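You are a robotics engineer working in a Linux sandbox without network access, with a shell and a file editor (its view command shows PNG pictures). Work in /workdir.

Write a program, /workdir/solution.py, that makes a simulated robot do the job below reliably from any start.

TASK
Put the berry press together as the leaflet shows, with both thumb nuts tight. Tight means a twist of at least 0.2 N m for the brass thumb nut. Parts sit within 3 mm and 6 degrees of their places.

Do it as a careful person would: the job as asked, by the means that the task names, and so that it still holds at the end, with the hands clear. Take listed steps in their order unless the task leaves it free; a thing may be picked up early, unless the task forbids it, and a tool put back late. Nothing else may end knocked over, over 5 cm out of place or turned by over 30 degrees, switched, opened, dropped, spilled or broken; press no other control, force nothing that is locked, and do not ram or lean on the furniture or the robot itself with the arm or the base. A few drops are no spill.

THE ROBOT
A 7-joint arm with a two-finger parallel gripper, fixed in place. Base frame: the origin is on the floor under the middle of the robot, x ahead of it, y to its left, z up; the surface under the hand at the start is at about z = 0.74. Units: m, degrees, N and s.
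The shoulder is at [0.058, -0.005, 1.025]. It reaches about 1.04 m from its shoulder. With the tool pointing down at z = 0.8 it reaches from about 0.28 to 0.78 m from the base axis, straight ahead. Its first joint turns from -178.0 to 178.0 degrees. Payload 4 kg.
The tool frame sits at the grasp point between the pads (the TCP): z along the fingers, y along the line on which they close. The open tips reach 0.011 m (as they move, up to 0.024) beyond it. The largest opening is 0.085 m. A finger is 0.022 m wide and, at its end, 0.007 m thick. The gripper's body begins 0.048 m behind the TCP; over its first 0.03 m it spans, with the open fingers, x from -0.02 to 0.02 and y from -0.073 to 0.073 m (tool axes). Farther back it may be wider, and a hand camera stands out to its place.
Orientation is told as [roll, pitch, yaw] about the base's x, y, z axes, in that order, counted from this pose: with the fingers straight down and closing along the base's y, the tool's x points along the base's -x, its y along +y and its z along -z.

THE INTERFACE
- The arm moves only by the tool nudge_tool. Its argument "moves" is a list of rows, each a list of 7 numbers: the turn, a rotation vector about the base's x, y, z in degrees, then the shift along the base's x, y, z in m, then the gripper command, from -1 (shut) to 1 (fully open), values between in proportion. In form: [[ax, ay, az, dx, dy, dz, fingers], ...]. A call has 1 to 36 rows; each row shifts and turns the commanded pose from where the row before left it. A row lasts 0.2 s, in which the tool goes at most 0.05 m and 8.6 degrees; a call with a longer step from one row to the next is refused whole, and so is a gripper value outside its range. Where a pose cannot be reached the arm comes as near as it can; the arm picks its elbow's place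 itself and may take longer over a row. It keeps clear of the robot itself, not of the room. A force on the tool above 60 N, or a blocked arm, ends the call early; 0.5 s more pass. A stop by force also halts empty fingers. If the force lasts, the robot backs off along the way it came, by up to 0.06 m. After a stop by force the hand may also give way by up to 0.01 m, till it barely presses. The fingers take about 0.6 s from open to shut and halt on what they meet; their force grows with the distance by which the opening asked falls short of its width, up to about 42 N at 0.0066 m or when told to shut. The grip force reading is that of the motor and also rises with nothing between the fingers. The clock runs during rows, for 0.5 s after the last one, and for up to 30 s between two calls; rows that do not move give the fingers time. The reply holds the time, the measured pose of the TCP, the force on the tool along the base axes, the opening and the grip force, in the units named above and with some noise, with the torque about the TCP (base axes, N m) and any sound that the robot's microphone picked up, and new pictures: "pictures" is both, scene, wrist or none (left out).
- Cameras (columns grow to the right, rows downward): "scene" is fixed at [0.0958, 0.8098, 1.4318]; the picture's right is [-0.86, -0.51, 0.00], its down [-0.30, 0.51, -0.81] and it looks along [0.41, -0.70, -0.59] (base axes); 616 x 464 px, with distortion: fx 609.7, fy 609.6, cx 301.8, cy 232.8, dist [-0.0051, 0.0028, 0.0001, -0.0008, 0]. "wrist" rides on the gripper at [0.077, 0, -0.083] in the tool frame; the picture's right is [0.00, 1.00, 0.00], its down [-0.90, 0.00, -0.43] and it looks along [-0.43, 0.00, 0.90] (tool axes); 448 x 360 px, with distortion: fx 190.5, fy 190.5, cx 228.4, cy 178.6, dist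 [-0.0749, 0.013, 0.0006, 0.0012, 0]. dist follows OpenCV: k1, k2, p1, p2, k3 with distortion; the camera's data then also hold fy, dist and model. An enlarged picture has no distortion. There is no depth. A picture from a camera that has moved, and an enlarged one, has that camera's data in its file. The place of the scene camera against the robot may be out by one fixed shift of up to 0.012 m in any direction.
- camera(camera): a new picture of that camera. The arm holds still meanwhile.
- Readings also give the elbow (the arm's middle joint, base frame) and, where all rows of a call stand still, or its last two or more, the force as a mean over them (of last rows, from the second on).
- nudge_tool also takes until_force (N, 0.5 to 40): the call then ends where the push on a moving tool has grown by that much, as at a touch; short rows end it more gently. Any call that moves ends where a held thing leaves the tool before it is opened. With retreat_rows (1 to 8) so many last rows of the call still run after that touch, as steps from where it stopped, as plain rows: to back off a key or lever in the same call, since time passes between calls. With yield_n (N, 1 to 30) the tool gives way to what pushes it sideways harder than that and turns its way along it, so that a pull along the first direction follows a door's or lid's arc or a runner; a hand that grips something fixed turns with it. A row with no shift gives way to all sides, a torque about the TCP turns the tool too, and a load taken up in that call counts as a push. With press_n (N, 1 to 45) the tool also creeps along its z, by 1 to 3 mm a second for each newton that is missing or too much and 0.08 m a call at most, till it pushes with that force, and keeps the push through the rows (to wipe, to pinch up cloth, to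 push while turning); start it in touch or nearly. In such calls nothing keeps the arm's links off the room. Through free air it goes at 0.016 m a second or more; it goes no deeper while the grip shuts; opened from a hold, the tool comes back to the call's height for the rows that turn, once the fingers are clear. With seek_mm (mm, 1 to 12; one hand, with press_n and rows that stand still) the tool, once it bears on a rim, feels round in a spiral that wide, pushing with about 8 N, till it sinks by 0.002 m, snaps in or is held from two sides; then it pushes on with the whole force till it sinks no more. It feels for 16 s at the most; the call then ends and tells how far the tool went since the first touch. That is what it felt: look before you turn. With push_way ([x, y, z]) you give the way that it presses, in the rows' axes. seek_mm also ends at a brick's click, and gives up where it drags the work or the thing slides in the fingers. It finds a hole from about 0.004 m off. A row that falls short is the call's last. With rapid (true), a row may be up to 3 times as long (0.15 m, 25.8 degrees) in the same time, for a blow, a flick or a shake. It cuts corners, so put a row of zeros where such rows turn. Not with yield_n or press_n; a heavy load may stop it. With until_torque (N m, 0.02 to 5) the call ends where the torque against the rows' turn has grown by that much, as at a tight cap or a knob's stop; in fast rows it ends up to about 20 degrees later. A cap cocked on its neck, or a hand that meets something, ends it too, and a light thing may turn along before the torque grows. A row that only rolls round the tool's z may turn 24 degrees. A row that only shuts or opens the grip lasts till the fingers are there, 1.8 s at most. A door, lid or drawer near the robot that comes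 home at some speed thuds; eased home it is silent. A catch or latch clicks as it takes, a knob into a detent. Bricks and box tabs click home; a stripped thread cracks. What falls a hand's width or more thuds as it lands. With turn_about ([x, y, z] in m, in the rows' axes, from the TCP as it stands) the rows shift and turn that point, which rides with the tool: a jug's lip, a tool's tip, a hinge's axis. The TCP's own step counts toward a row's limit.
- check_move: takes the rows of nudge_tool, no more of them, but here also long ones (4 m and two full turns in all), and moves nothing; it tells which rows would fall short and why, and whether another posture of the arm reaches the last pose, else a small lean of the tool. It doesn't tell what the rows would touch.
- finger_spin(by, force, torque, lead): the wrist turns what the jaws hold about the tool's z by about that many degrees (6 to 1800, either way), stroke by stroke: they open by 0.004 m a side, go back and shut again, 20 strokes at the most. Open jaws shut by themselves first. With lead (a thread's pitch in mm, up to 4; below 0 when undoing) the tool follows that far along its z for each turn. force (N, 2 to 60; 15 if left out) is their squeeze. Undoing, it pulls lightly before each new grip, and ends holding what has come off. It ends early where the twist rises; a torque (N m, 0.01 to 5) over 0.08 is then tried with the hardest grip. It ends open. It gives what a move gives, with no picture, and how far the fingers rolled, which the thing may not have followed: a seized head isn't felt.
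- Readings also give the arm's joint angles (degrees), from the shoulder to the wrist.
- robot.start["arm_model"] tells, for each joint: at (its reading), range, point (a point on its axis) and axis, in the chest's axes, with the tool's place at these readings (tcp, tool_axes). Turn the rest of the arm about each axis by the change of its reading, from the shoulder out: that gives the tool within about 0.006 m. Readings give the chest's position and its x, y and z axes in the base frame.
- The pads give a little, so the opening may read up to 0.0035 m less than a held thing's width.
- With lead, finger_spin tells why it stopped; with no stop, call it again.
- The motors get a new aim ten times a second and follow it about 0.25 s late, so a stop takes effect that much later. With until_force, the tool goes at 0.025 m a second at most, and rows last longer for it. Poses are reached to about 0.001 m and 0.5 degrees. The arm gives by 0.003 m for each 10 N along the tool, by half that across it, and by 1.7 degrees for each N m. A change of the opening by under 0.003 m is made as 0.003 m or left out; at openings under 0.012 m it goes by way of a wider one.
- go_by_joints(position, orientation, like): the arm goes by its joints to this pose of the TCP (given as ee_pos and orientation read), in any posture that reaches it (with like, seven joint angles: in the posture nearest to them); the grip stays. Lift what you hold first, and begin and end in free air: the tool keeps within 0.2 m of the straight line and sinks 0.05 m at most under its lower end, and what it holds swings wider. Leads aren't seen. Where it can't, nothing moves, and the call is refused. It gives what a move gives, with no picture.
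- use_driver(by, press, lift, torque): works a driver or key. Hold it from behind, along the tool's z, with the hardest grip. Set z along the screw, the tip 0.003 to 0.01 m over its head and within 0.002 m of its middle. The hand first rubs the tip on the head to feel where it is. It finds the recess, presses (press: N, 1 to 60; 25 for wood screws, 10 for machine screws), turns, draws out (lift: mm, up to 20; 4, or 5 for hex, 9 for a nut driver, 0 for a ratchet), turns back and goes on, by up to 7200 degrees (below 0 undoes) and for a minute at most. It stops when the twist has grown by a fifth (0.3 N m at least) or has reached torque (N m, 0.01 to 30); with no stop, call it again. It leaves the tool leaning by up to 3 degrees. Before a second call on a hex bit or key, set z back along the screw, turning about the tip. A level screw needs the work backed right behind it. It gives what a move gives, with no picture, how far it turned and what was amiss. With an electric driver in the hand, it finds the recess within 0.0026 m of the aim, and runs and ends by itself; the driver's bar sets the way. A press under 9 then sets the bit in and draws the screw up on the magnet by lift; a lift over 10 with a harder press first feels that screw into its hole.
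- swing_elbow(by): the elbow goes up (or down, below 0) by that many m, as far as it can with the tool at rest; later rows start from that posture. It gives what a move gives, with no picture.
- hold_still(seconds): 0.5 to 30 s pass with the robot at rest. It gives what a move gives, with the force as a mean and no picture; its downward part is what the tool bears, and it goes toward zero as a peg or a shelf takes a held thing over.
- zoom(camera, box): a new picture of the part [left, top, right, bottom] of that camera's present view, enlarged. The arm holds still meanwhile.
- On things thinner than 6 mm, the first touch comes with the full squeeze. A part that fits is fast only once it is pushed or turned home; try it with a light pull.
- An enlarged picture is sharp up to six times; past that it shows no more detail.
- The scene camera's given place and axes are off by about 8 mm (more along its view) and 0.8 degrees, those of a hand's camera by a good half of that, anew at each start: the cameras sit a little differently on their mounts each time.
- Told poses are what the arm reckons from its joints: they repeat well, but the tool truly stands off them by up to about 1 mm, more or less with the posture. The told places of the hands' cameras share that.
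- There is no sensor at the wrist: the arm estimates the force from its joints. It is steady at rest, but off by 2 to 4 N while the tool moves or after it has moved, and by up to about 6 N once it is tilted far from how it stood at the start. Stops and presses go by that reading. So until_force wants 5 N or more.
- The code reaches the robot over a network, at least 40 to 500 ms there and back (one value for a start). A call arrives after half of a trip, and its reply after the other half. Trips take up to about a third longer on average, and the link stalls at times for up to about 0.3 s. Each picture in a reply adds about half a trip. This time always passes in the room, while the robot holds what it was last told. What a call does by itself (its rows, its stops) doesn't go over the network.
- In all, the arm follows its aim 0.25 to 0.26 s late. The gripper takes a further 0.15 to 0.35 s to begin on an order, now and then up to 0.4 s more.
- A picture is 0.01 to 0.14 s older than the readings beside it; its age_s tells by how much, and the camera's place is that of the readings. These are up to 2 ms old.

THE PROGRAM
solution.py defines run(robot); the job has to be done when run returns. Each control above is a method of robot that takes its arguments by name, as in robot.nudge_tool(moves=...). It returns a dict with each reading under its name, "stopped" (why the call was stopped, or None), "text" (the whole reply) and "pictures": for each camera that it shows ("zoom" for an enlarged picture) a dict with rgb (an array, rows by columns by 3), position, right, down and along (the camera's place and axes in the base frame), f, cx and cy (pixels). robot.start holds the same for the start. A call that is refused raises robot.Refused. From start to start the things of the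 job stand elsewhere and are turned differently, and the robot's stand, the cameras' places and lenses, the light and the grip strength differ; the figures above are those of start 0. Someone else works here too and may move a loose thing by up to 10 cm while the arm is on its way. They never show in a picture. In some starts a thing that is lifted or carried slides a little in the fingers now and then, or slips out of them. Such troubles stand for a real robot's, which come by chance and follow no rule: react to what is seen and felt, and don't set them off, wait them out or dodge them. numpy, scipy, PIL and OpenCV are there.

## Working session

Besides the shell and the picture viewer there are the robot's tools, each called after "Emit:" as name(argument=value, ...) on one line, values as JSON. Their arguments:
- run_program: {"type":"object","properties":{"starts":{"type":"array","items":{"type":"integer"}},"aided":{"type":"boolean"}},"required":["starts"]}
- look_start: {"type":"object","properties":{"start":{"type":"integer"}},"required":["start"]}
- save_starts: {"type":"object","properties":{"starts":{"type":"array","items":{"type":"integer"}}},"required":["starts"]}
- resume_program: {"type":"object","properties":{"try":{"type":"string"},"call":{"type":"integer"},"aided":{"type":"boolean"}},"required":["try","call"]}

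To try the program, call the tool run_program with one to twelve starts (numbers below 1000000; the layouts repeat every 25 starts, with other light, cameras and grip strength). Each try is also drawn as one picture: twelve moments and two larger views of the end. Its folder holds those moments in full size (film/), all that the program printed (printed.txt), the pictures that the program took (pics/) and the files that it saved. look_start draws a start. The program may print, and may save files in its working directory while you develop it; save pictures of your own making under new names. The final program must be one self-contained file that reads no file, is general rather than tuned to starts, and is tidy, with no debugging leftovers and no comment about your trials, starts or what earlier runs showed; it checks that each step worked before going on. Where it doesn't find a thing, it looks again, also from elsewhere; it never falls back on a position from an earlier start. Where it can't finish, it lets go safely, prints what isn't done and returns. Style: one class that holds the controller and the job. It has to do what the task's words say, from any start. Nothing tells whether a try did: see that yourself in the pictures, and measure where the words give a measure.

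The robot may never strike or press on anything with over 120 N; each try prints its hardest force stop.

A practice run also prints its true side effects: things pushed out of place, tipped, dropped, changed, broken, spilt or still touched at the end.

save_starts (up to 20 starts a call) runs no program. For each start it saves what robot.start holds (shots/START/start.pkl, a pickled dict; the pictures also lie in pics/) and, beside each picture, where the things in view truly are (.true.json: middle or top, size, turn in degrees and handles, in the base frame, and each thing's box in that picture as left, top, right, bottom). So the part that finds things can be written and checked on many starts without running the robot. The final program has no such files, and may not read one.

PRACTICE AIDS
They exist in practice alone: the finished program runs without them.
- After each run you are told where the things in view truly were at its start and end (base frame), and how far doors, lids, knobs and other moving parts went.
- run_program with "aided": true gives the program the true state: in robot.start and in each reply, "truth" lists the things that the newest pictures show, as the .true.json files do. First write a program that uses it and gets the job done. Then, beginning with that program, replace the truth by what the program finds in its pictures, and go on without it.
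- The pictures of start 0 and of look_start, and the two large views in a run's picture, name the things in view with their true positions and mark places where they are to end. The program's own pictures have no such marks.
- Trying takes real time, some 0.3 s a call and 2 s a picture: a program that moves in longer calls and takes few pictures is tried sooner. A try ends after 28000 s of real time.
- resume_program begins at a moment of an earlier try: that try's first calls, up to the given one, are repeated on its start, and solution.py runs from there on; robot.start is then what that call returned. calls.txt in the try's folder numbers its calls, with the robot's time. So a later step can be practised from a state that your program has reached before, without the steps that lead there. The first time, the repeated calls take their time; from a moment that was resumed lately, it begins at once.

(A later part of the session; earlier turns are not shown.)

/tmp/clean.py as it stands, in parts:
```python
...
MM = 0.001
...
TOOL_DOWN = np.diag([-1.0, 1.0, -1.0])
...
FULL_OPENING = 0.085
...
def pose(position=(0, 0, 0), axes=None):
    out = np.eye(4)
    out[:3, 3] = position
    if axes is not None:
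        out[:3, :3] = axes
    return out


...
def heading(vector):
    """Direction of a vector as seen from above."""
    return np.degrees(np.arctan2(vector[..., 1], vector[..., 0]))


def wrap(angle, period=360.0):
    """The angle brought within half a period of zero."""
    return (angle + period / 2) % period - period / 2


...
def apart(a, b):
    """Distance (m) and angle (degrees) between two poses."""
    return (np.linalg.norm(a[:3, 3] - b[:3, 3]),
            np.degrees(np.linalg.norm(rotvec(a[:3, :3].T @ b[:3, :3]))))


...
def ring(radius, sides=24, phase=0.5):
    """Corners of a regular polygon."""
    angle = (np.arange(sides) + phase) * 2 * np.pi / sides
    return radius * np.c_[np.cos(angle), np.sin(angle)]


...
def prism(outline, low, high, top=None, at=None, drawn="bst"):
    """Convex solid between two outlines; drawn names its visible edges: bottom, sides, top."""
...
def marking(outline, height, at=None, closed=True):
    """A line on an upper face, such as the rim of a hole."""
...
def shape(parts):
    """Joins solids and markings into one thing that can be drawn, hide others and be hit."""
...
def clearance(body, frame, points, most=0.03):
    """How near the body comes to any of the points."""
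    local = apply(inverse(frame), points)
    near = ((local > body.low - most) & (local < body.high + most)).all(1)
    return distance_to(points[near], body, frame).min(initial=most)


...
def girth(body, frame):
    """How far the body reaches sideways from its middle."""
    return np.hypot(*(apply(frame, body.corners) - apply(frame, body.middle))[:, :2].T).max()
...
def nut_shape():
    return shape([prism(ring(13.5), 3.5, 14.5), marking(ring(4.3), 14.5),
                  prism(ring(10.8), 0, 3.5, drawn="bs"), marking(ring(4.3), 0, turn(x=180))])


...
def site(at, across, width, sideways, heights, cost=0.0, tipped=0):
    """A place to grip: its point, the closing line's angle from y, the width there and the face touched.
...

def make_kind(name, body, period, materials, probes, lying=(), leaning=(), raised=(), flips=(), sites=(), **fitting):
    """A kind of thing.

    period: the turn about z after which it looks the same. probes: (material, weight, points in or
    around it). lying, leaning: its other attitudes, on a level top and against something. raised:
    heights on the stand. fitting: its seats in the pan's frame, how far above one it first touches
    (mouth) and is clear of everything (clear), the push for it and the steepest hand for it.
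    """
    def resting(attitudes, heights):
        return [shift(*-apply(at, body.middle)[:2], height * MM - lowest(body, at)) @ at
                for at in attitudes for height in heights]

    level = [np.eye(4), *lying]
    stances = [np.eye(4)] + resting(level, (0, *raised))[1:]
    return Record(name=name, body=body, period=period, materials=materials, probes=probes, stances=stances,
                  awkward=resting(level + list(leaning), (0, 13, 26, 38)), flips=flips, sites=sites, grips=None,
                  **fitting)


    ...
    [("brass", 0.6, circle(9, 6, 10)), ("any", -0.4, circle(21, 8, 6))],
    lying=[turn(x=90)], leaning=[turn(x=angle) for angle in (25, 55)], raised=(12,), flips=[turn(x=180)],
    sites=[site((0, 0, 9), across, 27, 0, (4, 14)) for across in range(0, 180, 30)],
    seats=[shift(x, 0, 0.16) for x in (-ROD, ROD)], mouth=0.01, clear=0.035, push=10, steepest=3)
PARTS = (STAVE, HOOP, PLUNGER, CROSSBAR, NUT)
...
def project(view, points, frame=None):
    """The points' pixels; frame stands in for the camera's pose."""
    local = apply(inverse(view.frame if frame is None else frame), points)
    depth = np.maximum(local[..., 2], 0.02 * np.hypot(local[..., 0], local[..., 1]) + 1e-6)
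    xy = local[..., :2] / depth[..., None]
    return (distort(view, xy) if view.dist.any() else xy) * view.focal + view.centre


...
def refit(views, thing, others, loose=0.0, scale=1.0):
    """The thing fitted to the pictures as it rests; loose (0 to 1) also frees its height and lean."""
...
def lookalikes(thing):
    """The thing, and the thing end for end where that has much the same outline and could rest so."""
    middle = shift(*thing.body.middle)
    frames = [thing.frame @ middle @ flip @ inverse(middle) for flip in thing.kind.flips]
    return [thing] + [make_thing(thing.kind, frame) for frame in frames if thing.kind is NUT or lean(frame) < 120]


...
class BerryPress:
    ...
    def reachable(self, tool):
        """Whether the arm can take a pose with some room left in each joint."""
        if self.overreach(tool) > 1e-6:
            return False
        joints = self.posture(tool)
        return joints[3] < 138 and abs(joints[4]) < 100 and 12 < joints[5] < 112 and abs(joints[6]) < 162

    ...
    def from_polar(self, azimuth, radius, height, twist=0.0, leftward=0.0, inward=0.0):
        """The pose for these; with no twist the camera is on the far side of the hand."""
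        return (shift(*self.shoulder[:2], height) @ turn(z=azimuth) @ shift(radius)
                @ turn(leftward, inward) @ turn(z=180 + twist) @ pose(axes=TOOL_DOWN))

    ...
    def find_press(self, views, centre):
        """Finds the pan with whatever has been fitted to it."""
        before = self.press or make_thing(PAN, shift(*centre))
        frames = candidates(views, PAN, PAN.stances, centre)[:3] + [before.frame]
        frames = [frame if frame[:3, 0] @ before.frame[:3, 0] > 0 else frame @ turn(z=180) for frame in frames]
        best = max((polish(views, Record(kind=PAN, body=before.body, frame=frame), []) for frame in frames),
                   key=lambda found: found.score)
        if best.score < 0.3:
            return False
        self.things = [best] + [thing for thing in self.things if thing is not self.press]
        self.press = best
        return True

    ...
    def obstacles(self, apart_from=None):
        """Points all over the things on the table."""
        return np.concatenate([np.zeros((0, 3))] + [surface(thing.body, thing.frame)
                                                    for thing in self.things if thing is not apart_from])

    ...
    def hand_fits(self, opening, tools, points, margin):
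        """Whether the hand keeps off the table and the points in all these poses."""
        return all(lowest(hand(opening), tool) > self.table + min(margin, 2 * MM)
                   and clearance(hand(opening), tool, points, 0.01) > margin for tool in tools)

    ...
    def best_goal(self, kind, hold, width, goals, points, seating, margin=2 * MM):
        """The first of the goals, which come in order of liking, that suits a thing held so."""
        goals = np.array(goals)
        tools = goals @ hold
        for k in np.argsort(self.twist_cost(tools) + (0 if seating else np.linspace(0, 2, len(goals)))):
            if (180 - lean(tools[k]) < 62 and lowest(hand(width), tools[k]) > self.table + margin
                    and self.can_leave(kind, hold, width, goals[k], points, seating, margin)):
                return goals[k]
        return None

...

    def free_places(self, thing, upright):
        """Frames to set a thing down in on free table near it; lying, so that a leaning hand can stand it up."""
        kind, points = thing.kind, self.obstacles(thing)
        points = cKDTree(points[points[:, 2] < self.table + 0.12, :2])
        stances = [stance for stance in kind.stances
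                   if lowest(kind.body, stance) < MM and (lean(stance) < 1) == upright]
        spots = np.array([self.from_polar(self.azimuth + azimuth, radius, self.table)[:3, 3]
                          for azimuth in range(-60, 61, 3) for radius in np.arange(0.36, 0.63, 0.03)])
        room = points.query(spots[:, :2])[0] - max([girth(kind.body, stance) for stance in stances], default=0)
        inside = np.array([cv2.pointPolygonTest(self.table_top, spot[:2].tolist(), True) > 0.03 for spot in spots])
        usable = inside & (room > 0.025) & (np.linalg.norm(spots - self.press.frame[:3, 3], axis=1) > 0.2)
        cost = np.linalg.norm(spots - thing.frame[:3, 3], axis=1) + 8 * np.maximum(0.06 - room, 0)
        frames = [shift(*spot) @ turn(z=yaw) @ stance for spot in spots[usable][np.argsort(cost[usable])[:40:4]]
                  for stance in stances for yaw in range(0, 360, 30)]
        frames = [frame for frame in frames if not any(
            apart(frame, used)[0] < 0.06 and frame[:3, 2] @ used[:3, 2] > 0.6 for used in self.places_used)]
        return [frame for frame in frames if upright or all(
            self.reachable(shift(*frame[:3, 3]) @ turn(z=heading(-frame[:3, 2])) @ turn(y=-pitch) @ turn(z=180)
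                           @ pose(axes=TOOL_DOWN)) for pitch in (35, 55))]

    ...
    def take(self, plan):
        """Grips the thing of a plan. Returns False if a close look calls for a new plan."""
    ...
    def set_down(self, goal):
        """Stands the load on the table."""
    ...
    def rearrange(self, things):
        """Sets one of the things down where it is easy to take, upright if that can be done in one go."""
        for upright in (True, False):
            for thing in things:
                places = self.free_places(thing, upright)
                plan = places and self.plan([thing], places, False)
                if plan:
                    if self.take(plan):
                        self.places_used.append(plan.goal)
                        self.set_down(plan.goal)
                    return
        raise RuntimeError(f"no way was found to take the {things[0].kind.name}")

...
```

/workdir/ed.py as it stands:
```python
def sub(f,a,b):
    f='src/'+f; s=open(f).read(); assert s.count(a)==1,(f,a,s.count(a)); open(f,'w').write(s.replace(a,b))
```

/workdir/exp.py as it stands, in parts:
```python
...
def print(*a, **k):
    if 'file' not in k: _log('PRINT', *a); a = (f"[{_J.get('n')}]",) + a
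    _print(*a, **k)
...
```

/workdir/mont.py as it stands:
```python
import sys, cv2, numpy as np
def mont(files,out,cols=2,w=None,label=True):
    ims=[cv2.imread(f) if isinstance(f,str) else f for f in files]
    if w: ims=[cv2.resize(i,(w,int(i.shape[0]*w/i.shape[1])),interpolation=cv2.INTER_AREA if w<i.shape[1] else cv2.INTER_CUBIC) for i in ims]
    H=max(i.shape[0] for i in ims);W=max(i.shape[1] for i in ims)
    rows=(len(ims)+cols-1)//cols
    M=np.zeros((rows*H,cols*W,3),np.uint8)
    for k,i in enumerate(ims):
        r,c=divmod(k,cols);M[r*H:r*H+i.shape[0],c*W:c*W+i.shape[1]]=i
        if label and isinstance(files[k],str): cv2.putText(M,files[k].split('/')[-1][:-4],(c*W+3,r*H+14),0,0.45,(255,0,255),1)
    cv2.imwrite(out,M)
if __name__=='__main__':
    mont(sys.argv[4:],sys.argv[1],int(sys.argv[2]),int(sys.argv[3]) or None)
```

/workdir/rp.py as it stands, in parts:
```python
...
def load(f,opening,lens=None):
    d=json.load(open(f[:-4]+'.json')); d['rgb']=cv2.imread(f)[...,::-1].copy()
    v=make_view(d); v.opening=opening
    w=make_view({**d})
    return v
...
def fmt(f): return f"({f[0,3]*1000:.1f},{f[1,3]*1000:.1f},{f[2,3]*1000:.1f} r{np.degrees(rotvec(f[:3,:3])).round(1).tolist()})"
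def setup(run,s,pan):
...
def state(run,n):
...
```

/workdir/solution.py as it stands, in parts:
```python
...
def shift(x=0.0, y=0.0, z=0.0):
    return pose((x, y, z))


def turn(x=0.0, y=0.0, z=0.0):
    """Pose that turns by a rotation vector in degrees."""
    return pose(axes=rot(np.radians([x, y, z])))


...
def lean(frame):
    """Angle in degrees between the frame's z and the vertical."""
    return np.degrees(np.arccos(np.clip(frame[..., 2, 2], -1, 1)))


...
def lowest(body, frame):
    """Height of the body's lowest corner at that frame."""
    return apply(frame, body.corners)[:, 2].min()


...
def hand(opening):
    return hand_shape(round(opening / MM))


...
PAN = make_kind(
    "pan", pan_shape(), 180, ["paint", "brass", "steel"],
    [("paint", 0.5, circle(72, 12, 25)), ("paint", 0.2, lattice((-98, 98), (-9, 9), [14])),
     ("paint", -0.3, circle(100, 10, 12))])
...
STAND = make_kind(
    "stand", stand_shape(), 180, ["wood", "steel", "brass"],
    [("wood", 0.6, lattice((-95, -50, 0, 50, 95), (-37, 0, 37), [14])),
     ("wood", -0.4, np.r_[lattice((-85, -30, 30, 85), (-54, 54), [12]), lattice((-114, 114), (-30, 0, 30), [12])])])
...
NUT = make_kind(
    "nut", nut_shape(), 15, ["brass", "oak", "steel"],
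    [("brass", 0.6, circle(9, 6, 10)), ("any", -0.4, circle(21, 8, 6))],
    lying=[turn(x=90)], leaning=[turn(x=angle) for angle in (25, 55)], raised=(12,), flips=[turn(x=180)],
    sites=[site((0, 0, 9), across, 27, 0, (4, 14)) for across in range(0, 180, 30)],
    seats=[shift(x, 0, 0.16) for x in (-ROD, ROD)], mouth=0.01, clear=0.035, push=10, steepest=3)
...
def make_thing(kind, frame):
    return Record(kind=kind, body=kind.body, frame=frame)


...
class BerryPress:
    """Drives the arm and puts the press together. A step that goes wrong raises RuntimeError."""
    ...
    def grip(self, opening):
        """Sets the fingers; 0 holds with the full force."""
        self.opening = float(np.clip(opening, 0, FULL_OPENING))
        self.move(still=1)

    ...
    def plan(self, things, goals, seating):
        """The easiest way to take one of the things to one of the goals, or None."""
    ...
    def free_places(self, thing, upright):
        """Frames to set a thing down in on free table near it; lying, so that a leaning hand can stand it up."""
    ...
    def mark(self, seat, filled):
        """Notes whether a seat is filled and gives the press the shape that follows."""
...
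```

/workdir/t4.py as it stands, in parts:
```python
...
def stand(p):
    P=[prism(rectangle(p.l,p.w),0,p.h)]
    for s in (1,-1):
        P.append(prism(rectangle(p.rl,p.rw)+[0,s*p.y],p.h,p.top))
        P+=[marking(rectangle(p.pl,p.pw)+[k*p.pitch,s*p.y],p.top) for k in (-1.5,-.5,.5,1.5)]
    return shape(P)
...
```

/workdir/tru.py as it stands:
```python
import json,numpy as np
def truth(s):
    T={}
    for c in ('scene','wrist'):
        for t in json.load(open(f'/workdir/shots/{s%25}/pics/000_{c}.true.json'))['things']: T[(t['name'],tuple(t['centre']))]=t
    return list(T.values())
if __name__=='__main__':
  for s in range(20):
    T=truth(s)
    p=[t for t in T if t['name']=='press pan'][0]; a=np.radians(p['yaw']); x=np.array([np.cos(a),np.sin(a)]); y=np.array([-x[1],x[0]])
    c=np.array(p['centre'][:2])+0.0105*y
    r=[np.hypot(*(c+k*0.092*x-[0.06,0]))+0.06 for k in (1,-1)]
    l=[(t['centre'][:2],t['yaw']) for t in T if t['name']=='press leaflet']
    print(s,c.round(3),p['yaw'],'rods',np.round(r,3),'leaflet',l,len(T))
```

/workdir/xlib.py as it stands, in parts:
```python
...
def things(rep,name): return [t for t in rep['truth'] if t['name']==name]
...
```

View /tmp/m.png

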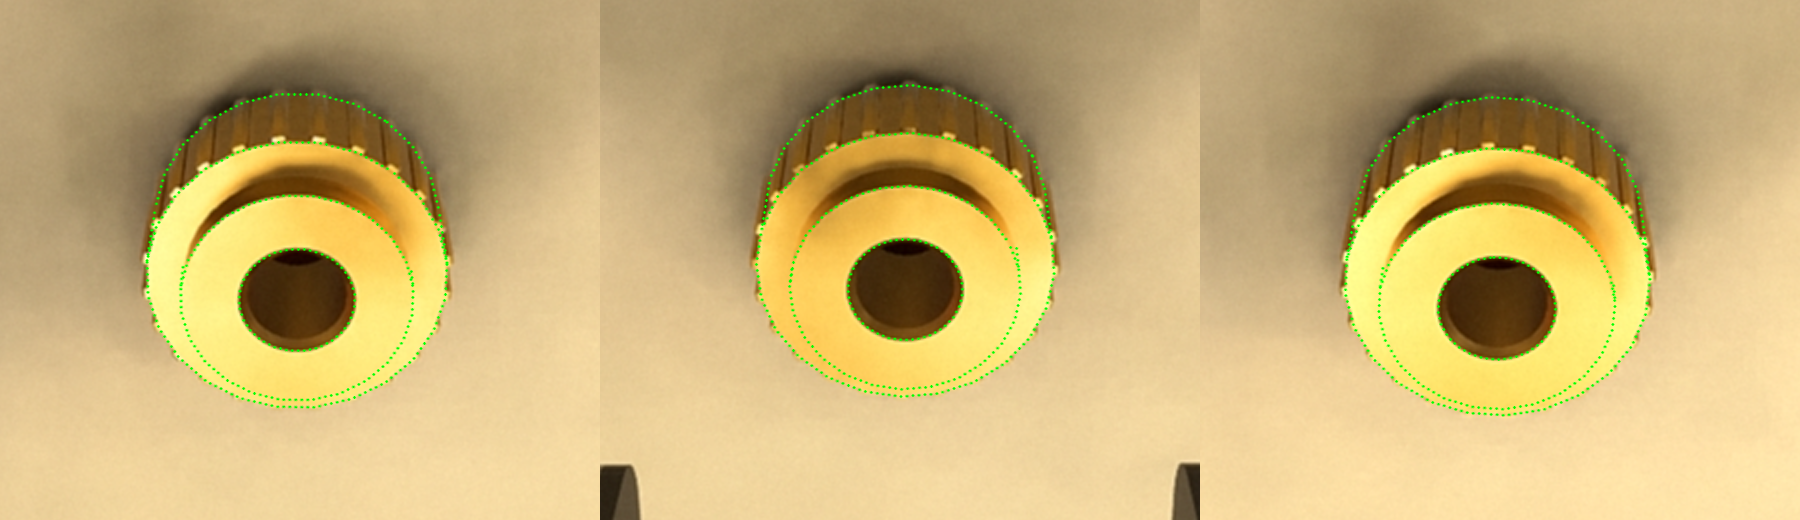

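```bash
cd /workdir && grep -v "load\|press (" runs/025_start11/log.txt | cut -c1-200 | tail -22; sed -n '/^# ---- dev/,$p' runs/025_start11/solution.py | tail -32; cat > flip0.py <<'E'
from rp import *
import time
st=pickle.load(open('shots/6/start.pkl','rb'))
def job(pan=shift(0.588,-0.071,0.74)@turn(z=8)):
    j=BerryPress(Record(start=st)); j.press=make_thing(PAN,pan); j.things=[j.press,make_thing(STAND,shift(.55,.179,.74)@turn(z=-90))]
    for s in j.seats[:12]: j.mark(s,True)
    j.table_top=cv2.convexHull(np.array([[.39,.36],[.39,-.42],[.88,-.5],[1,.3]],np.float32))
    return j
def show(j,p):
    t=p.thing.frame@p.grip.take; g=p.goal@p.grip.hold
    return f"take tilt {180-lean(t):.0f} camz {t[2,0]:.2f} low {(lowest(hand(.027),t)-j.table)*1000:.1f} | goal {fmt(p.goal)} tilt {180-lean(g):.0f} low {(lowest(hand(.027),g)-j.table)*1000:.1f} hold {(p.grip.hold[:3,3]*1000).round(1)}"
if __name__=='__main__':
  for name,att in (('flipped',turn(x=180)),('rim',turn(x=90)),('rim2',turn(z=90)@turn(x=90)),('rim3',turn(z=180)@turn(x=90)),('rim4',turn(z=270)@turn(x=90))):
    j=job(); f=shift(.5638,-.2763,0)@att; f=shift(z=j.table-lowest(NUT.body,f))@f
    n=make_thing(NUT,f); j.things.append(n)
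    for up in (True,False):
        t0=time.time(); pl=j.free_places(n,up); p=pl and j.plan([n],pl,False)
        print(name,up,len(pl),p and show(j,p),round(time.time()-t0,1))
E
python flip0.py
```

```text
[31 t=50 r=47] clear_off
[52 t=100 r=87] survey 16 lens [ 4.1 -1.2  2.2] table 0.7396 pan[519, -90, 824]L0/0.62 lea[948, -47, 871]L0/0.65 sta[551, 179, 752]L0/0.57 plu[667, 111, 790]L0/0.68 cro[727, -420, 768]L0/0.61 hoo[634,
[52 t=100 r=87] take plunger (667.5,111.0,739.7 r[0.0, -0.0, 2.3]) w23 tilt0 roll-0 q7 -8 gap9 hold [ 0.  0. 96.]
[57 t=130 r=97]    seen (0.1,-0.8,0.7 r[0.0, -0.0, 0.5]) score 0.69 width 22.1 F 20.6
[57 t=130 r=97] insert (0.0,-0.0,38.0 r[0.0, 0.0, -45.0])
[62 t=140 r=106]    at (0.3,0.0,83.3 r[0.0, -0.2, -0.1]) F [0.6, 0.6, 0.4]
[63 t=141 r=106]    at (0.3,-0.2,79.3 r[0.0, -0.2, -0.1]) F [-0.4, 0.0, 1.3]
[64 t=142 r=107]    at (0.1,0.3,72.5 r[0.2, 0.2, 0.3]) F [0.1, -1.1, 0.3]
[65 t=146 r=110]    at (-0.2,0.7,3.9 r[0.2, 0.2, 0.3]) F [1.0, -1.1, 1.4]
[66 t=147 r=111]    at (0.1,0.5,0.7 r[0.2, 0.3, 0.3]) F [-0.7, -0.6, 7.1]
[69 t=151 r=113]    seated plunger (0.5,0.4,1.4 r[0.2, 0.0, 0.3]) z 39.0 0.73
[69 t=151 r=113] take crossbar (727.3,-420.0,739.2 r[0.0, -0.0, 171.6]) w25 tilt15 roll-0 q7 29 gap9 hold [ 6.  0. 29.]
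[74 t=162 r=118]    seen (0.4,0.8,0.4 r[0.0, -0.0, -0.0]) score 0.68 width 26.0 F 20.7
[74 t=162 r=118] insert (0.0,0.0,146.0 r[0.0, 0.0, 180.0])
[79 t=174 r=128]    at (0.3,-0.1,29.8 r[-0.1, -0.2, 0.1]) F [1.8, 0.8, -2.7]
[80 t=175 r=129]    at (-0.2,-0.1,27.9 r[-0.3, 0.3, -0.4]) F [0.9, 0.3, -2.0]
[81 t=177 r=130]    at (0.1,-0.3,18.0 r[0.1, -0.1, 0.0]) F [2.3, -0.9, -1.4]
[82 t=178 r=131]    at (-0.4,-0.2,3.3 r[0.1, -0.1, 0.0]) F [0.0, 0.3, -1.9]
[83 t=180 r=132]    at (-0.3,0.6,0.2 r[0.2, -0.1, -0.0]) F [-2.0, -1.9, 5.7]
[86 t=184 r=135]    seated crossbar (0.4,-0.6,0.3 r[-0.0, 0.1, 0.1]) z 146.4 0.62
[86 t=184 r=135] clear_off
[87 t=186 r=135] PRINT done (partial)
def print(*a, **k):
    if 'file' not in k: _log('PRINT', *a); a = (f"[{_J.get('n')}]",) + a
    _print(*a, **k)
def run(robot):
    t0 = _time.time(); c0 = _time.process_time()
    j = Dev(_Robot(robot))
    try: j.assemble()
    except _Done: j.clear_off(); print('done (partial)')
    print(f"sim {j.reply['time_s']:.0f}s real {_time.time()-t0:.0f}s cpu {_time.process_time()-c0:.0f}s")
def run(robot):
    j = Dev(_Robot(robot))
    j.survey(0)
    j.table_top = cv2.convexHull(np.r_[j.table_top[:, 0], j.table_top[:, 0] * [1, 1.15]].astype(np.float32))
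    for kind in (PLUNGER, CROSSBAR):
        for _ in range(3):
            thing = next(t for t in j.things if t.kind is kind)
            if lean(thing.frame) > 45: break
            _log('lay', kind.name)
            stances = [s for s in kind.stances if lean(s) > 45]
            ups = [shift(x, y) @ shift(*thing.frame[:2, 3], j.table) for x in (0, -0.04, -0.08) for y in (0, -0.04, 0.04)]
            places = [shift(*f[:3, 3]) @ turn(z=yaw) @ s for f in ups for s in stances for yaw in range(0, 360, 30)]
            places = [p for p in places if clearance(kind.body, p, j.obstacles(thing)) > 0.02]
            plan = places and j.plan([thing], places, False)
            if not plan: _log('no plan'); break
            try:
                if j.take(plan): j.set_down(plan.goal)
            except RuntimeError as e:
                _log('lay trouble', e); j.clear_off(); j.survey(0)
        _log('truth', [t for t in (_J.get('truth') or []) if kind.name in str(t)[:80]])
    j.clear_off()
    try: j.assemble()
    except _Done: j.clear_off(); print('done (partial)')
flipped True 120 None 0.2
flipped False 42 None 0.1
rim True 120 take tilt 30 camz -0.50 low 2.7 | goal (553.6,-284.9,740.0 r[0.0, 0.0, 120.0]) tilt 60 low 4.5 hold [ 0.  15.5 26. ] 0.2
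rim False 42 take tilt 0 camz 0.00 low 3.4 | goal (531.7,-314.0,753.4 r[52.4, 90.7, 90.7]) tilt 0 low 3.4 hold [ 0. 14.  9.] 0.1
rim2 True 120 None 0.1
rim2 False 42 take tilt 0 camz 0.00 low 3.4 | goal (531.7,-314.0,753.4 r[52.4, 90.7, 90.7]) tilt 0 low 3.4 hold [ 0. 14.  9.] 0.1
rim3 True 120 None 0.8
rim3 False 42 take tilt 0 camz 0.00 low 3.4 | goal (553.6,-292.2,753.4 r[0.0, 127.3, 127.3]) tilt 0 low 3.4 hold [ 0. 14.  9.] 0.1
rim4 True 120 take tilt 30 camz -0.50 low 2.7 | goal (553.6,-284.9,740.0 r[0.0, 0.0, 120.0]) tilt 60 low 4.5 hold [ 0.  15.5 26. ] 0.2
rim4 False 42 take tilt 0 camz 0.00 low 3.4 | goal (553.6,-292.2,753.4 r[0.0, 127.3, 127.3]) tilt 0 low 3.4 hold [ 0. 14.  9.] 0.1
```

```bash
cd /workdir && python - <<'E'
from ed import sub
sub('b_parts.py','''    return shape([prism(ring(13.5), 3.5, 14.5), marking(ring(4.3), 14.5),
                  prism(ring(10.8), 0, 3.5, drawn="bs"), marking(ring(4.3), 0, turn(x=180))])''',
'''    """A knurled disc on a collar; the bore is countersunk on the collar's side."""
    return shape([prism(ring(13.5), 3.7, 14.5), marking(ring(4.3), 14.5),
                  prism(ring(10.2), 0, 3.7, drawn="bs"), marking(ring(5.15), 0, turn(x=180))])''')
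E
cat src/[a-h]*.py > /tmp/clean.py; cat > updown.py <<'E'
from rp import *
def test(v,thing,others,tag):
    out=[]
    for loose in (0,0.3):
        rs=[refit([v],a,others,loose) for a in lookalikes(thing)]
        out+=[f"{r.score:.2f}/{r.shown}={r.score*(r.shown/rs[0].shown)**.5:.2f}" for r in rs]
    print(tag,f"L{lean(thing.frame):.0f}",*out)
for run in sorted(glob.glob('runs/0[23]*')):
    if not glob.glob(run+'/s0*.pkl'): continue
    L=open(run+'/log.txt').read().split('\n')
    for i,l in enumerate(L):
        if 'take nut' in l:
            n0=int(l[1:].split()[0]); ns=sorted(int(os.path.basename(f)[1:5]) for f in glob.glob(run+'/s0*.pkl'))
            ns=[n for n in ns if n>n0][:2]
            if len(ns)<2: continue
            j,v=state(run,ns[1])
            if v.dist.any() or j.load: continue
            nuts=[t for t in j.things if t.kind is NUT]
            t=min(nuts,key=lambda t:np.linalg.norm(project(v,t.frame[:3,3])-[224,180]))
            test(v,t,[o for o in j.things if o is not t],f"{run[5:]} {ns[1]}")
get,c=setup('runs/037_start3106',6,shift(0.588,-0.071,0.74)@turn(z=8))
for (n,op),p in zip(((273,45),(300,45),(328,45),(337,35),(340,45)),[(.6337,-.2375),(.6191,-.2897),(0.5638,-0.2763),(0.5606,-0.2712),(0.5624,-0.2725)]):
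    test(get(n,op,c.lens_error),make_thing(NUT,shift(*p,c.frame[2,3])),[],f"3106 {n}")
E
python updown.py
```

```text
020_start18 323 L0 0.74/220=0.74 0.40/317=0.48 0.73/220=0.73 0.44/321=0.54
020_start18 348 L0 0.72/208=0.72 0.45/306=0.54 0.72/208=0.72 0.48/310=0.59
020_start18 360 L0 0.74/219=0.74 0.40/315=0.47 0.74/219=0.74 0.44/320=0.54
020_start3 234 L0 0.76/223=0.76 0.40/321=0.48 0.75/223=0.75 0.45/325=0.54
020_start3 258 L0 0.75/223=0.75 0.41/322=0.49 0.77/225=0.77 0.45/326=0.54
020_start4 222 L0 0.75/214=0.75 0.41/309=0.49 0.75/215=0.75 0.44/313=0.53
020_start7 247 L0 0.74/216=0.74 0.45/311=0.54 0.74/216=0.74 0.48/314=0.57
022_start11 221 L0 0.75/217=0.75 0.40/313=0.48 0.76/218=0.76 0.45/317=0.54
022_start11 245 L0 0.72/210=0.72 0.45/307=0.54 0.72/211=0.72 0.46/311=0.56
022_start11 257 L0 0.74/217=0.74 0.41/312=0.49 0.74/217=0.74 0.44/316=0.53
022_start12 247 L0 0.74/211=0.74 0.38/300=0.46 0.74/212=0.74 0.44/309=0.53
022_start12 272 L0 0.75/207=0.75 0.41/301=0.50 0.75/207=0.75 0.43/304=0.52
022_start29 222 L0 0.71/208=0.71 0.33/299=0.40 0.72/209=0.72 0.41/304=0.49
022_start29 246 L0 0.00/209=0.00 0.00/301=0.00 0.00/209=0.00 0.00/301=0.00
022_start29 270 L0 0.70/208=0.70 0.36/300=0.43 0.72/209=0.72 0.41/304=0.50
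022_start9 274 L0 0.72/206=0.72 0.40/297=0.48 0.72/206=0.72 0.43/300=0.52
022_start9 299 L0 0.73/207=0.73 0.41/298=0.49 0.73/207=0.73 0.44/302=0.53
023_start13 221 L0 0.72/199=0.72 0.40/287=0.48 0.72/199=0.72 0.42/289=0.51
023_start13 245 L0 0.71/201=0.71 0.41/290=0.49 0.72/201=0.72 0.44/293=0.54
023_start15 235 L0 0.72/231=0.72 0.38/333=0.45 0.73/232=0.73 0.43/339=0.52
023_start15 259 L0 0.73/232=0.73 0.37/333=0.44 0.73/232=0.73 0.43/335=0.52
023_start15 286 L0 0.72/225=0.72 0.41/329=0.49 0.72/225=0.72 0.44/334=0.54
023_start15 298 L0 0.74/232=0.74 0.35/333=0.42 0.74/233=0.74 0.43/340=0.52
023_start19 225 L0 0.75/206=0.75 0.46/302=0.56 0.75/206=0.75 0.48/305=0.58
023_start19 237 L0 0.76/215=0.76 0.41/310=0.49 0.75/215=0.75 0.44/313=0.53
023_start19 261 L0 0.74/207=0.74 0.45/303=0.54 0.74/207=0.74 0.47/305=0.57
023_start19 273 L0 0.74/214=0.74 0.40/309=0.48 0.74/214=0.74 0.44/313=0.54
023_start19 301 L0 0.74/214=0.74 0.42/309=0.50 0.75/214=0.75 0.45/313=0.54
023_start32 265 L0 0.00/203=0.00 0.00/293=0.00 0.00/203=0.00 0.00/292=0.00
023_start32 289 L0 0.73/198=0.73 0.40/291=0.49 0.73/198=0.73 0.43/294=0.52
023_start32 314 L0 0.74/203=0.74 0.39/293=0.47 0.74/204=0.74 0.44/297=0.53
034_start1041 117 L0 0.75/218=0.75 0.44/315=0.52 0.76/218=0.76 0.47/318=0.56
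034_start1041 141 L0 0.76/206=0.76 0.47/281=0.55 0.76/207=0.76 0.53/285=0.62
034_start1041 153 L0 0.75/218=0.75 0.44/315=0.53 0.75/218=0.75 0.46/318=0.56
3106 273 L0 0.74/217=0.74 0.38/307=0.45 0.74/212=0.74 0.43/312=0.53
3106 300 L0 0.73/212=0.73 0.39/311=0.47 0.73/217=0.73 0.43/311=0.51
3106 328 L0 0.56/209=0.56 0.63/304=0.76 0.61/211=0.61 0.63/304=0.75
3106 337 L0 0.58/212=0.58 0.63/305=0.75 0.61/209=0.61 0.63/305=0.76
3106 340 L0 0.57/212=0.57 0.61/307=0.73 0.60/209=0.60 0.61/307=0.74
```

```bash
cd /workdir && python - <<'E'
from ed import sub
sub('b_zkinds.py','''    sites=[site((0, 0, 9), across, 27, 0, (4, 14)) for across in range(0, 180, 30)],
''','''    sites=[site((0, 0, z), across, 27, 0, (4, 14), cost)  # the low ones serve to tip it back from upside down
           for z, cost in ((9, 0), (2.2, 1), (0, 1)) for across in range(0, 180, 30)],
''')
sub('h_job.py','''                   key=lambda found: found.score)
        if seen.score < 0.45:''','''                   key=lambda found: found.score * np.sqrt(found.shown))
        if seen.score < 0.45:''')
sub('g_plan.py','''self.table + min(margin, 2 * MM)''','''self.table + min(margin, MM)''')
sub('g_plan.py','''lowest(hand(width), tools[k]) > self.table + margin''','''lowest(hand(width), tools[k]) > self.table + min(margin, MM)''')
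sub('g_plan.py','''        stances = [stance for stance in kind.stances
                   if lowest''','''        spins = [0] if upright else range(0, 180, 2 * kind.period)
        stances = [stance @ turn(z=spin) for stance in kind.stances for spin in spins
                   if lowest''')
E
cat src/[a-h]*.py > /tmp/clean.py; cat > flip1.py <<'E'
from flip0 import *
rng=np.random.default_rng(int(sys.argv[1]))
for k in range(int(sys.argv[2])):
    j=job(shift(0.588,-0.071,0.74)@turn(z=rng.uniform(0,180)))
    while True:
        r,a=rng.uniform(.38,.85),np.radians(rng.uniform(-45,15))
        f=shift(r*np.cos(a),r*np.sin(a),0)@turn(z=rng.uniform(0,360))@turn(x=180); f=shift(z=j.table-lowest(NUT.body,f))@f
        if clearance(NUT.body,f,j.obstacles())>0.001 and apart(f,j.press.frame)[0]>.09: break
    n=make_thing(NUT,f); j.things.append(n); out=[]; t0=time.time()
    for step in range(5):
        for up in (True,False):
            pl=j.free_places(n,up); p=pl and j.plan([n],pl,False)
            if p: break
        if not p: out.append('STUCK'); break
        t=n.frame@p.grip.take; g=p.goal@p.grip.hold
        out.append(f"[{180-lean(t):.0f}{'u' if t[2,0]>0 else 'l'} r{np.degrees(np.arcsin(t[2,1])):.0f} {(lowest(hand(.027),t)-j.table)*1000:.1f}>{180-lean(g):.0f} {(lowest(hand(.027),g)-j.table)*1000:.1f} L{lean(p.goal):.0f}]")
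        n.frame=p.goal; j.places_used.append(p.goal)
        if up: break
    print(f"r{r:.2f} a{np.degrees(a):.0f} d{apart(f,j.press.frame)[0]:.2f}",*out,f"{time.time()-t0:.1f}s")
E
python flip1.py 0 30
```

```text
r0.51 a-43 d0.35 [30l r0 2.0>60 1.1 L90] [30l r0 2.7>60 4.5 L0] 0.9s
r0.81 a-9 d0.22 [60u r0 2.2>30 3.1 L90] [0u r-0 3.4>0 3.4 L90] [60u r-0 2.9>30 1.8 L0] 3.2s
r0.82 a4 d0.26 STUCK 0.3s
r0.40 a-1 d0.20 [30l r0 2.0>60 1.1 L90] [0l r0 3.4>0 3.4 L90] [30l r0 2.7>60 4.5 L0] 2.8s
r0.63 a-27 d0.22 [60u r-0 2.2>30 3.1 L90] [0l r-0 3.4>0 3.4 L90] [60u r-0 2.9>30 1.8 L0] 2.8s
r0.44 a-5 d0.16 [30l r0 2.0>60 1.1 L90] [0l r0 3.4>0 3.4 L90] [30l r0 2.7>60 4.5 L0] 3.6s
r0.70 a-6 d0.11 STUCK 1.1s
r0.44 a-2 d0.16 [30l r0 2.0>60 1.1 L90] [0l r0 3.4>0 3.4 L90] [30l r0 2.7>60 4.5 L0] 2.8s
r0.66 a-25 d0.21 [60u r-0 2.2>30 3.1 L90] [60u r-0 2.9>30 1.8 L0] 0.4s
r0.49 a-8 d0.11 STUCK 1.5s
r0.75 a-31 d0.32 [60u r0 2.2>30 3.1 L90] [60u r0 2.9>30 1.8 L0] 0.4s
r0.54 a-36 d0.29 [60u r-0 2.2>30 3.1 L90] [30l r0 2.7>60 4.5 L0] 0.5s
r0.49 a-42 d0.34 [30l r0 2.0>60 1.1 L90] [30l r0 2.7>60 4.5 L0] 0.5s
r0.42 a-10 d0.17 [30l r0 2.0>60 1.1 L90] [0l r0 3.4>0 3.4 L90] [30l r0 2.7>60 4.5 L0] 3.2s
r0.47 a12 d0.21 [30l r0 2.0>60 1.1 L90] [30l r0 2.7>60 4.5 L0] 0.5s
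r0.68 a11 d0.21 [30l r0 2.0>60 1.1 L90] [30l r0 2.7>60 4.5 L0] 0.6s
r0.61 a-19 d0.14 [60u r-0 2.2>30 3.1 L90] [60u r-0 2.9>30 1.8 L0] 0.4s
r0.83 a-17 d0.27 [60u r0 2.2>30 3.1 L90] [0u r-0 3.4>0 3.4 L90] [60u r-0 2.9>30 1.8 L0] 3.1s
r0.63 a2 d0.10 STUCK 1.2s
r0.71 a11 d0.24 [30l r-0 2.0>60 1.1 L90] [30l r0 2.7>60 4.5 L0] 0.4s
r0.82 a13 d0.33 STUCK 0.3s
r0.84 a12 d0.34 STUCK 0.3s
r0.80 a4 d0.25 [60u r0 2.2>30 3.1 L90] [30l r0 2.7>60 4.5 L0] 0.5s
r0.76 a10 d0.26 [60u r-0 2.2>30 3.1 L90] [30l r0 2.7>60 4.5 L0] 0.5s
r0.72 a-8 d0.13 [30l r-0 2.0>60 1.1 L90] [0l r0 3.4>0 3.4 L90] [30l r0 2.7>60 4.5 L0] 2.6s
r0.39 a0 d0.21 [30l r0 2.0>60 1.1 L90] [30l r0 2.7>60 4.5 L0] 0.5s
r0.41 a5 d0.21 [30l r0 2.0>60 1.1 L90] [30l r0 2.7>60 4.5 L0] 0.5s
r0.50 a-30 d0.24 [60u r0 2.2>30 3.1 L90] [0u r-0 3.4>0 3.4 L90] [30l r0 2.7>60 4.5 L0] 3.1s
r0.44 a-28 d0.24 [60u r-0 2.2>30 3.1 L90] [0l r0 3.4>0 3.4 L90] [30l r0 2.7>60 4.5 L0] 3.1s
r0.76 a-11 d0.18 [30l r0 2.0>60 1.1 L90] [0l r0 3.4>0 3.4 L90] [30l r0 2.7>60 4.5 L0] 2.7s
```

```bash
cd /workdir && python - <<'E'
from ed import sub
sub('b_zkinds.py','''def make_kind(name, body, period, materials, probes, lying=(), leaning=(), raised=(), flips=(), sites=(), **fitting):
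    """A kind of thing.

    period: the turn about z after which it looks the same. probes: (material, weight, points in or
    around it). lying, leaning: its other attitudes, on a level top and against something. raised:
    heights on the stand. fitting: its seats in the pan's frame, how far above one it first touches
    (mouth) and is clear of everything (clear), the push for it and the steepest hand for it.
    """''','''def make_kind(name, body, period, materials, probes, lying=(), leaning=(), overturned=(), raised=(), flips=(),
              sites=(), **fitting):
    """A kind of thing.

    period: the turn about z after which it looks the same. probes: (material, weight, points in or
    around it). lying, leaning, overturned: its other attitudes, on its side, against something and
    on its head. raised: heights on the stand. fitting: its seats in the pan's frame, how far above
    one it first touches (mouth) and is clear of everything (clear), the push for it and the steepest
    hand for it. Of the result, rests holds groups of frames to set it down in, the best group first.
    """''')
sub('b_zkinds.py','''    return Record(name=name, body=body, period=period, materials=materials, probes=probes, stances=stances,
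                  awkward=resting(level + list(leaning), (0, 13, 26, 38)), flips=flips, sites=sites, grips=None,
                  **fitting)''','''    rests = [group for group in (stances[:1], resting(lying, [0]), resting(overturned, [0])) if group]
    return Record(name=name, body=body, period=period, materials=materials, probes=probes, stances=stances,
                  awkward=resting(level + list(leaning), (0, 13, 26, 38)), rests=rests, flips=flips, sites=sites,
                  grips=None, **fitting)''')
sub('b_zkinds.py','''    lying=[turn(x=90)], leaning=[turn(x=angle) for angle in (25, 55)], raised=(12,), flips=[turn(x=180)],
''','''    lying=[turn(x=90)], leaning=[turn(x=angle) for angle in (25, 55)], overturned=[turn(x=180)], raised=(12,),
    flips=[turn(x=180)],
''')
s=open('src/g_plan.py').read()
i=s.index('    def free_places')
s=s[:i]+'''    def free_places(self, thing, stances):
        """Frames to set a thing down in on free table near it; lying, so that a leaning hand can stand it up."""
        def can_lean(frame, pitch):
            tool = (shift(*frame[:3, 3]) @ turn(z=heading(-frame[:3, 2])) @ turn(y=-pitch) @ turn(z=180)
                    @ pose(axes=TOOL_DOWN))
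            return self.reachable(tool) and clearance(hand(self.opening), tool, points, MM) > 0

        kind, points = thing.kind, self.obstacles(thing)
        spots = np.array([self.from_polar(self.azimuth + azimuth, radius, self.table)[:3, 3]
                          for azimuth in range(-60, 61, 3) for radius in np.arange(0.36, 0.63, 0.03)])
        room = (cKDTree(points[points[:, 2] < self.table + 0.12, :2]).query(spots[:, :2])[0]
                - max(girth(kind.body, stance) for stance in stances))
        inside = np.array([cv2.pointPolygonTest(self.table_top, spot[:2].tolist(), True) > 0.03 for spot in spots])
        usable = inside & (room > 0.025) & (np.linalg.norm(spots - self.press.frame[:3, 3], axis=1) > 0.2)
        cost = np.linalg.norm(spots - thing.frame[:3, 3], axis=1) + 8 * np.maximum(0.06 - room, 0)
        frames = [shift(*spot) @ turn(z=yaw) @ stance for spot in spots[usable][np.argsort(cost[usable])[:40:4]]
                  for stance in stances for yaw in range(0, 360, 30)]
        frames = [frame for frame in frames if not any(
            apart(frame, used)[0] < 0.06 and frame[:3, 2] @ used[:3, 2] > 0.6 for used in self.places_used)]
        if abs(wrap(lean(stances[0]), 180)) < 1:
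            return frames
        return [frame @ turn(z=spin) for frame in frames if can_lean(frame, 35) and can_lean(frame, 55)
                for spin in range(0, 180, 2 * kind.period)]
'''
s=s.replace("clearance(hand(self.opening), tool, points, MM) > 0","clearance(hand(FULL_OPENING / 2), tool, points, MM) > 0")
open('src/g_plan.py','w').write(s)
sub('h_job.py','''        for upright in (True, False):
            for thing in things:
                places = self.free_places(thing, upright)
                plan = places and self.plan([thing], places, False)
                if plan:
                    if self.take(plan):
                        self.places_used.append(plan.goal)
                        self.set_down(plan.goal)
                    return
''','''        for stances, thing in itertools.product(things[0].kind.rests, things):
            places = self.free_places(thing, stances)
            plan = places and self.plan([thing], places, False)
            if plan:
                if self.take(plan):
                    self.places_used.append(plan.goal)
                    self.set_down(plan.goal)
                return
''')
sub('h_job.py','''        for upright in (True, False):
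            places = self.free_places(thing, upright)
''','''        for stances in load.kind.rests:
            places = self.free_places(thing, stances)
''')
E
sed -i 's/for up in (True,False):/for st_ in NUT.rests:/; s/j.free_places(n,up)/j.free_places(n,st_)/; s/if up: break/if lean(p.goal)<1: break/' flip1.py; cat src/[a-h]*.py > /tmp/clean.py;  python flip1.py 0 30
```

```text
r0.51 a-43 d0.35 [30l r0 2.0>60 1.1 L90] [30l r0 2.7>60 4.5 L0] 1.0s
r0.81 a-9 d0.22 [60u r0 2.2>30 3.1 L90] [60u r-0 2.9>30 1.8 L0] 0.5s
r0.82 a4 d0.26 [15u r0 2.5>15 2.5 L180] [30l r0 2.0>60 1.1 L90] [30l r0 2.7>60 4.5 L0] 1.1s
r0.40 a-1 d0.20 [30l r0 2.0>60 1.1 L90] [30l r0 2.7>60 4.5 L0] 0.5s
r0.63 a-27 d0.22 [60u r-0 2.2>30 3.1 L90] [60u r-0 2.9>30 1.8 L0] 0.5s
r0.44 a-5 d0.16 [30l r0 2.0>60 1.1 L90] [30l r0 2.7>60 4.5 L0] 0.6s
r0.70 a-6 d0.11 STUCK 4.0s
r0.44 a-2 d0.16 [30l r0 2.0>60 1.1 L90] [30l r0 2.7>60 4.5 L0] 0.7s
r0.66 a-25 d0.21 [60u r-0 2.2>30 3.1 L90] [60u r-0 2.9>30 1.8 L0] 0.4s
r0.49 a-8 d0.11 STUCK 5.3s
r0.75 a-31 d0.32 [60u r0 2.2>30 3.1 L90] [60u r0 2.9>30 1.8 L0] 0.5s
r0.54 a-36 d0.29 [60u r-0 2.2>30 3.1 L90] [30l r0 2.7>60 4.5 L0] 0.6s
r0.49 a-42 d0.34 [30l r0 2.0>60 1.1 L90] [30l r0 2.7>60 4.5 L0] 0.6s
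r0.42 a-10 d0.17 [30l r0 2.0>60 1.1 L90] [30l r0 2.7>60 4.5 L0] 0.6s
r0.47 a12 d0.21 [0u r-0 3.5>0 3.5 L180] [60u r0 2.2>30 3.1 L90] [30l r0 2.7>60 4.5 L0] 1.8s
r0.68 a11 d0.21 [30l r0 2.0>60 1.1 L90] [30l r0 2.7>60 4.5 L0] 0.7s
r0.61 a-19 d0.14 [60u r-0 2.2>30 3.1 L90] [60u r-0 2.9>30 1.8 L0] 0.5s
r0.83 a-17 d0.27 [60u r0 2.2>30 3.1 L90] [60u r-0 2.9>30 1.8 L0] 0.5s
r0.63 a2 d0.10 STUCK 4.9s
r0.71 a11 d0.24 [30l r-0 2.0>60 1.1 L90] [30l r0 2.7>60 4.5 L0] 0.5s
r0.82 a13 d0.33 [15u r0 2.5>15 2.5 L180] [0u r0 3.5>0 3.5 L180] [0u r0 3.5>0 3.5 L180] [60u r-0 2.2>30 3.1 L90] [30l r0 2.7>60 4.5 L0] 2.6s
r0.84 a12 d0.34 [15u r0 2.5>15 2.5 L180] [30l r0 2.0>60 1.1 L90] [30l r0 2.7>60 4.5 L0] 1.0s
r0.80 a4 d0.25 [60u r0 2.2>30 3.1 L90] [30l r0 2.7>60 4.5 L0] 0.6s
r0.76 a10 d0.26 [60u r-0 2.2>30 3.1 L90] [30l r0 2.7>60 4.5 L0] 0.5s
r0.72 a-8 d0.13 [30l r-0 2.0>60 1.1 L90] [0l r0 3.4>0 3.4 L90] [30l r0 2.7>60 4.5 L0] 2.5s
r0.39 a0 d0.21 [30l r0 2.0>60 1.1 L90] [30l r0 2.7>60 4.5 L0] 0.5s
r0.41 a5 d0.21 [30l r0 2.0>60 1.1 L90] [30l r0 2.7>60 4.5 L0] 0.5s
r0.50 a-30 d0.24 [60u r0 2.2>30 3.1 L90] [30l r0 2.7>60 4.5 L0] 0.4s
r0.44 a-28 d0.24 [60u r-0 2.2>30 3.1 L90] [30l r0 2.7>60 4.5 L0] 0.6s
r0.76 a-11 d0.18 [30l r0 2.0>60 1.1 L90] [0l r0 3.4>0 3.4 L90] [30l r0 2.7>60 4.5 L0] 2.8s
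```

```bash
cd /workdir && python - <<'E'
from ed import sub
sub('g_plan.py','''        def can_lean(frame, pitch):
            tool = (shift(*frame[:3, 3]) @ turn(z=heading(-frame[:3, 2])) @ turn(y=-pitch) @ turn(z=180)
                    @ pose(axes=TOOL_DOWN))
            return self.reachable(tool) and clearance(hand(FULL_OPENING / 2), tool, points, MM) > 0
''','''        def leaning(frame):
            return [shift(*frame[:3, 3]) @ turn(z=heading(-frame[:3, 2])) @ turn(y=-pitch) @ turn(z=180)
                    @ pose(axes=TOOL_DOWN) for pitch in (35, 55)]

        def cramped(frame):
            return any(clearance(hand(FULL_OPENING / 2), tool, points, MM) < 0 for tool in leaning(frame))
''')
sub('g_plan.py','''        return [frame @ turn(z=spin) for frame in frames if can_lean(frame, 35) and can_lean(frame, 55)
                for spin in range(0, 180, 2 * kind.period)]
''','''        frames = sorted((frame for frame in frames if all(map(self.reachable, leaning(frame)))), key=cramped)
        return [frame @ turn(z=spin) for frame in frames for spin in range(0, 180, 2 * kind.period)]
''')
E
cat src/[a-h]*.py > /tmp/clean.py;  python flip1.py 0 30 | awk '{n=gsub(/\[/,"["); printf "%s%s ", n, (/STUCK/?"X":"")}'; echo; cat sim.py | head -70
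cat > flip2.py <<'E'
from flip0 import *
for att,nm in ((np.eye(4),'up'),(turn(x=180),'flip')):
  for d in (0.097,0.105,0.115,0.125):
    out=''
    for a in range(0,360,20):
        j=job(); f=j.press.frame@turn(z=a)@shift(d)@att; f=shift(z=j.table-lowest(NUT.body,f))@f
        if clearance(NUT.body,f,j.obstacles())<0: out+='.'; continue
        n=make_thing(NUT,f); j.things.append(n)
        pl=j.free_places(n,NUT.rests[0 if nm=='up' else 2])[:12]
        out+='o' if j.plan([n],pl,False) else 'X'
    print(nm,d,out)
E
python flip2.py
```

```text
2 2 3 2 2 2 0X 2 2 0X 2 2 2 2 2 2 2 2 0X 2 3 3 2 2 3 2 2 2 2 3 
# offline dry run of the planner on surveyed layouts
from dbg import *
KINDS={k.name:k for k in (PAN,LEAFLET,STAND)+PARTS}
class Fake:
    Refused=KeyError
    def __init__(s,n): s.start=pickle.load(open(f'shots/{n}/start.pkl','rb'))
class Dry(BerryPress):
    def move(self,*goals,**o):
        for g in goals:
            self.aim=self.tool=g; j=self.posture(g); self.reply=dict(self.reply); self.reply['joint angles']=j
            if self.overreach(g)>0.001 or j[3]>143 or abs(j[6])>172 or j[5]>118 or j[5]<5: self.log.append(f'!reach{j.round().astype(int).tolist()}')
        return False
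    def take(self,p):
        t=p.thing.frame@p.grip.take; self.opening=self.width=p.grip.width+2*p.gap
        self.fly(t@self.standoff(p.thing.body,p.grip.hold)); self.move(t)
        self.log.append(f'{p.thing.kind.name[:2]}:w{p.grip.width*1000:.0f}t{180-lean(t):.0f}'+(f'r{np.degrees(np.arcsin(t[2,1])):.0f}' if abs(t[2,1])>.05 else '')+f'z{p.grip.hold[2,3]*1000:.0f}'+('g5' if p.gap<.006 else ''))
        self.things=[o for o in self.things if o is not p.thing]; self.width=p.grip.width; self.opening=0
        self.load=Record(kind=p.thing.kind,body=p.thing.body,width=self.width,frame=inverse(p.grip.hold),unsquared=[]); return True
    def grip(self,o): self.opening=o; self.width=max(o,0.014)
    def set_down(self,g):
        self.fly(self.holding_at(g,0.02)); self.move(self.holding_at(g)); self.log.append(f'>park{lean(g):.0f}/t{180-lean(self.tool):.0f}'); self.let_go()
    def insert(self,seat):
        self.fly(self.holding_at(self.press.frame@seat,self.load.kind.clear)); self.move(self.holding_at(self.press.frame@seat))
    def spin(self,*a): return True
    def sight_seated(self,t): pass
    def correct(self,*g,**o): return self.move(*g)
    def finish(self,seat,thing):
        if thing.kind is NUT: self.tighten(thing)
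        seat.filled=True; self.places_used=[]; self.things=[o for o in self.things if o is not thing]
        self.press.body=shape(self.press.body.parts+[moved(p,seat.frame) for p in thing.body.parts])
    def check_table(self,a): self.log.append('drag')
    def look(self,p=None): return None
    def sight_press(self,*a): pass
    def view_press(self): return []
def dry(s,edit=None):
    j=Dry(Fake(s)); j.log=[]; j.things=[make_thing(KINDS[n],f) for n,f in pickle.load(open(f'v/things{s}.pkl','rb'))]; j.press=j.things[0]
    j.table_top=cv2.convexHull(np.concatenate([apply(t.frame,t.body.corners) for t in j.things])[:,:2].astype(np.float32))
    if edit: edit(j)
    t0=time.time()
    try:
        for i in range(25 if edit is None else 8):
            if all(x.filled for x in j.seats): break
            j.step()
    except RuntimeError as e: j.log.append('FAIL '+str(e))
    print(s,f'{time.time()-t0:.0f}s',*[x for i,x in enumerate(j.log) if not(x[0]=='!' and j.log[i-1][0]=='!')])
BerryPress.step.__globals__['polish']=lambda v,t,o: t
if __name__=='__main__':
    for s in map(int,sys.argv[1:]): dry(s)
up 0.097 .Xoo..ooX.Xoo..ooX
up 0.105 .Xoo..ooX.ooo..ooX
up 0.115 .oooooooo.oooooooo
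up 0.125 XooooooooXoooooooo
flip 0.097 .XXo..oXX.Xoo..XXX
flip 0.105 .Xoo..ooX.Xoo..XXX
flip 0.115 .oooooooo.oooooooX
flip 0.125 XooooooooXoooooooo
```

Emit:
save_starts(starts=[3106])

```text
shots/3106: start.pkl, pics/000_scene.true.json, pics/000_wrist.true.json
```

```bash
cd /workdir && head -12 dbg.py; ls v/things*.pkl | tr '\n' ' '
```

```text
import pickle,sys,glob,time
open('/tmp/all.py','w').write(''.join(open(f).read()+'\n' for f in sorted(glob.glob('/workdir/src/*.py')))); exec(compile(open('/tmp/all.py').read(),'/tmp/all.py','exec'))
from mont import mont
def draw(view,items,k=2,crop=False,colour=(255,255,0),im=None):
    im=cv2.resize(view.rgb[...,::-1],None,fx=k,fy=k,interpolation=cv2.INTER_CUBIC).copy() if im is None else im; allp=[]
    for i,(b,f) in enumerate(items):
        l=outline(view,b,f,[o for j,o in enumerate(items) if j!=i],spacing=5/k)
        for p in l.pixels: cv2.circle(im,tuple(int(round(v*16)) for v in (p+.5)*k-.5),10,colour,-1,cv2.LINE_AA,4)
        allp+=list(l.pixels)
    if crop and allp:
        a=np.maximum(np.min(allp,0)*k-20,0).astype(int);b=(np.max(allp,0)*k+20).astype(int); im=im[a[1]:b[1],a[0]:b[0]]
    return im
v/things0.pkl v/things1.pkl v/things10.pkl v/things1041.pkl v/things14.pkl v/things16.pkl v/things17.pkl v/things18.pkl v/things2.pkl v/things3.pkl v/things5.pkl v/things6.pkl v/things8.pkl v/things9.pkl 
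```

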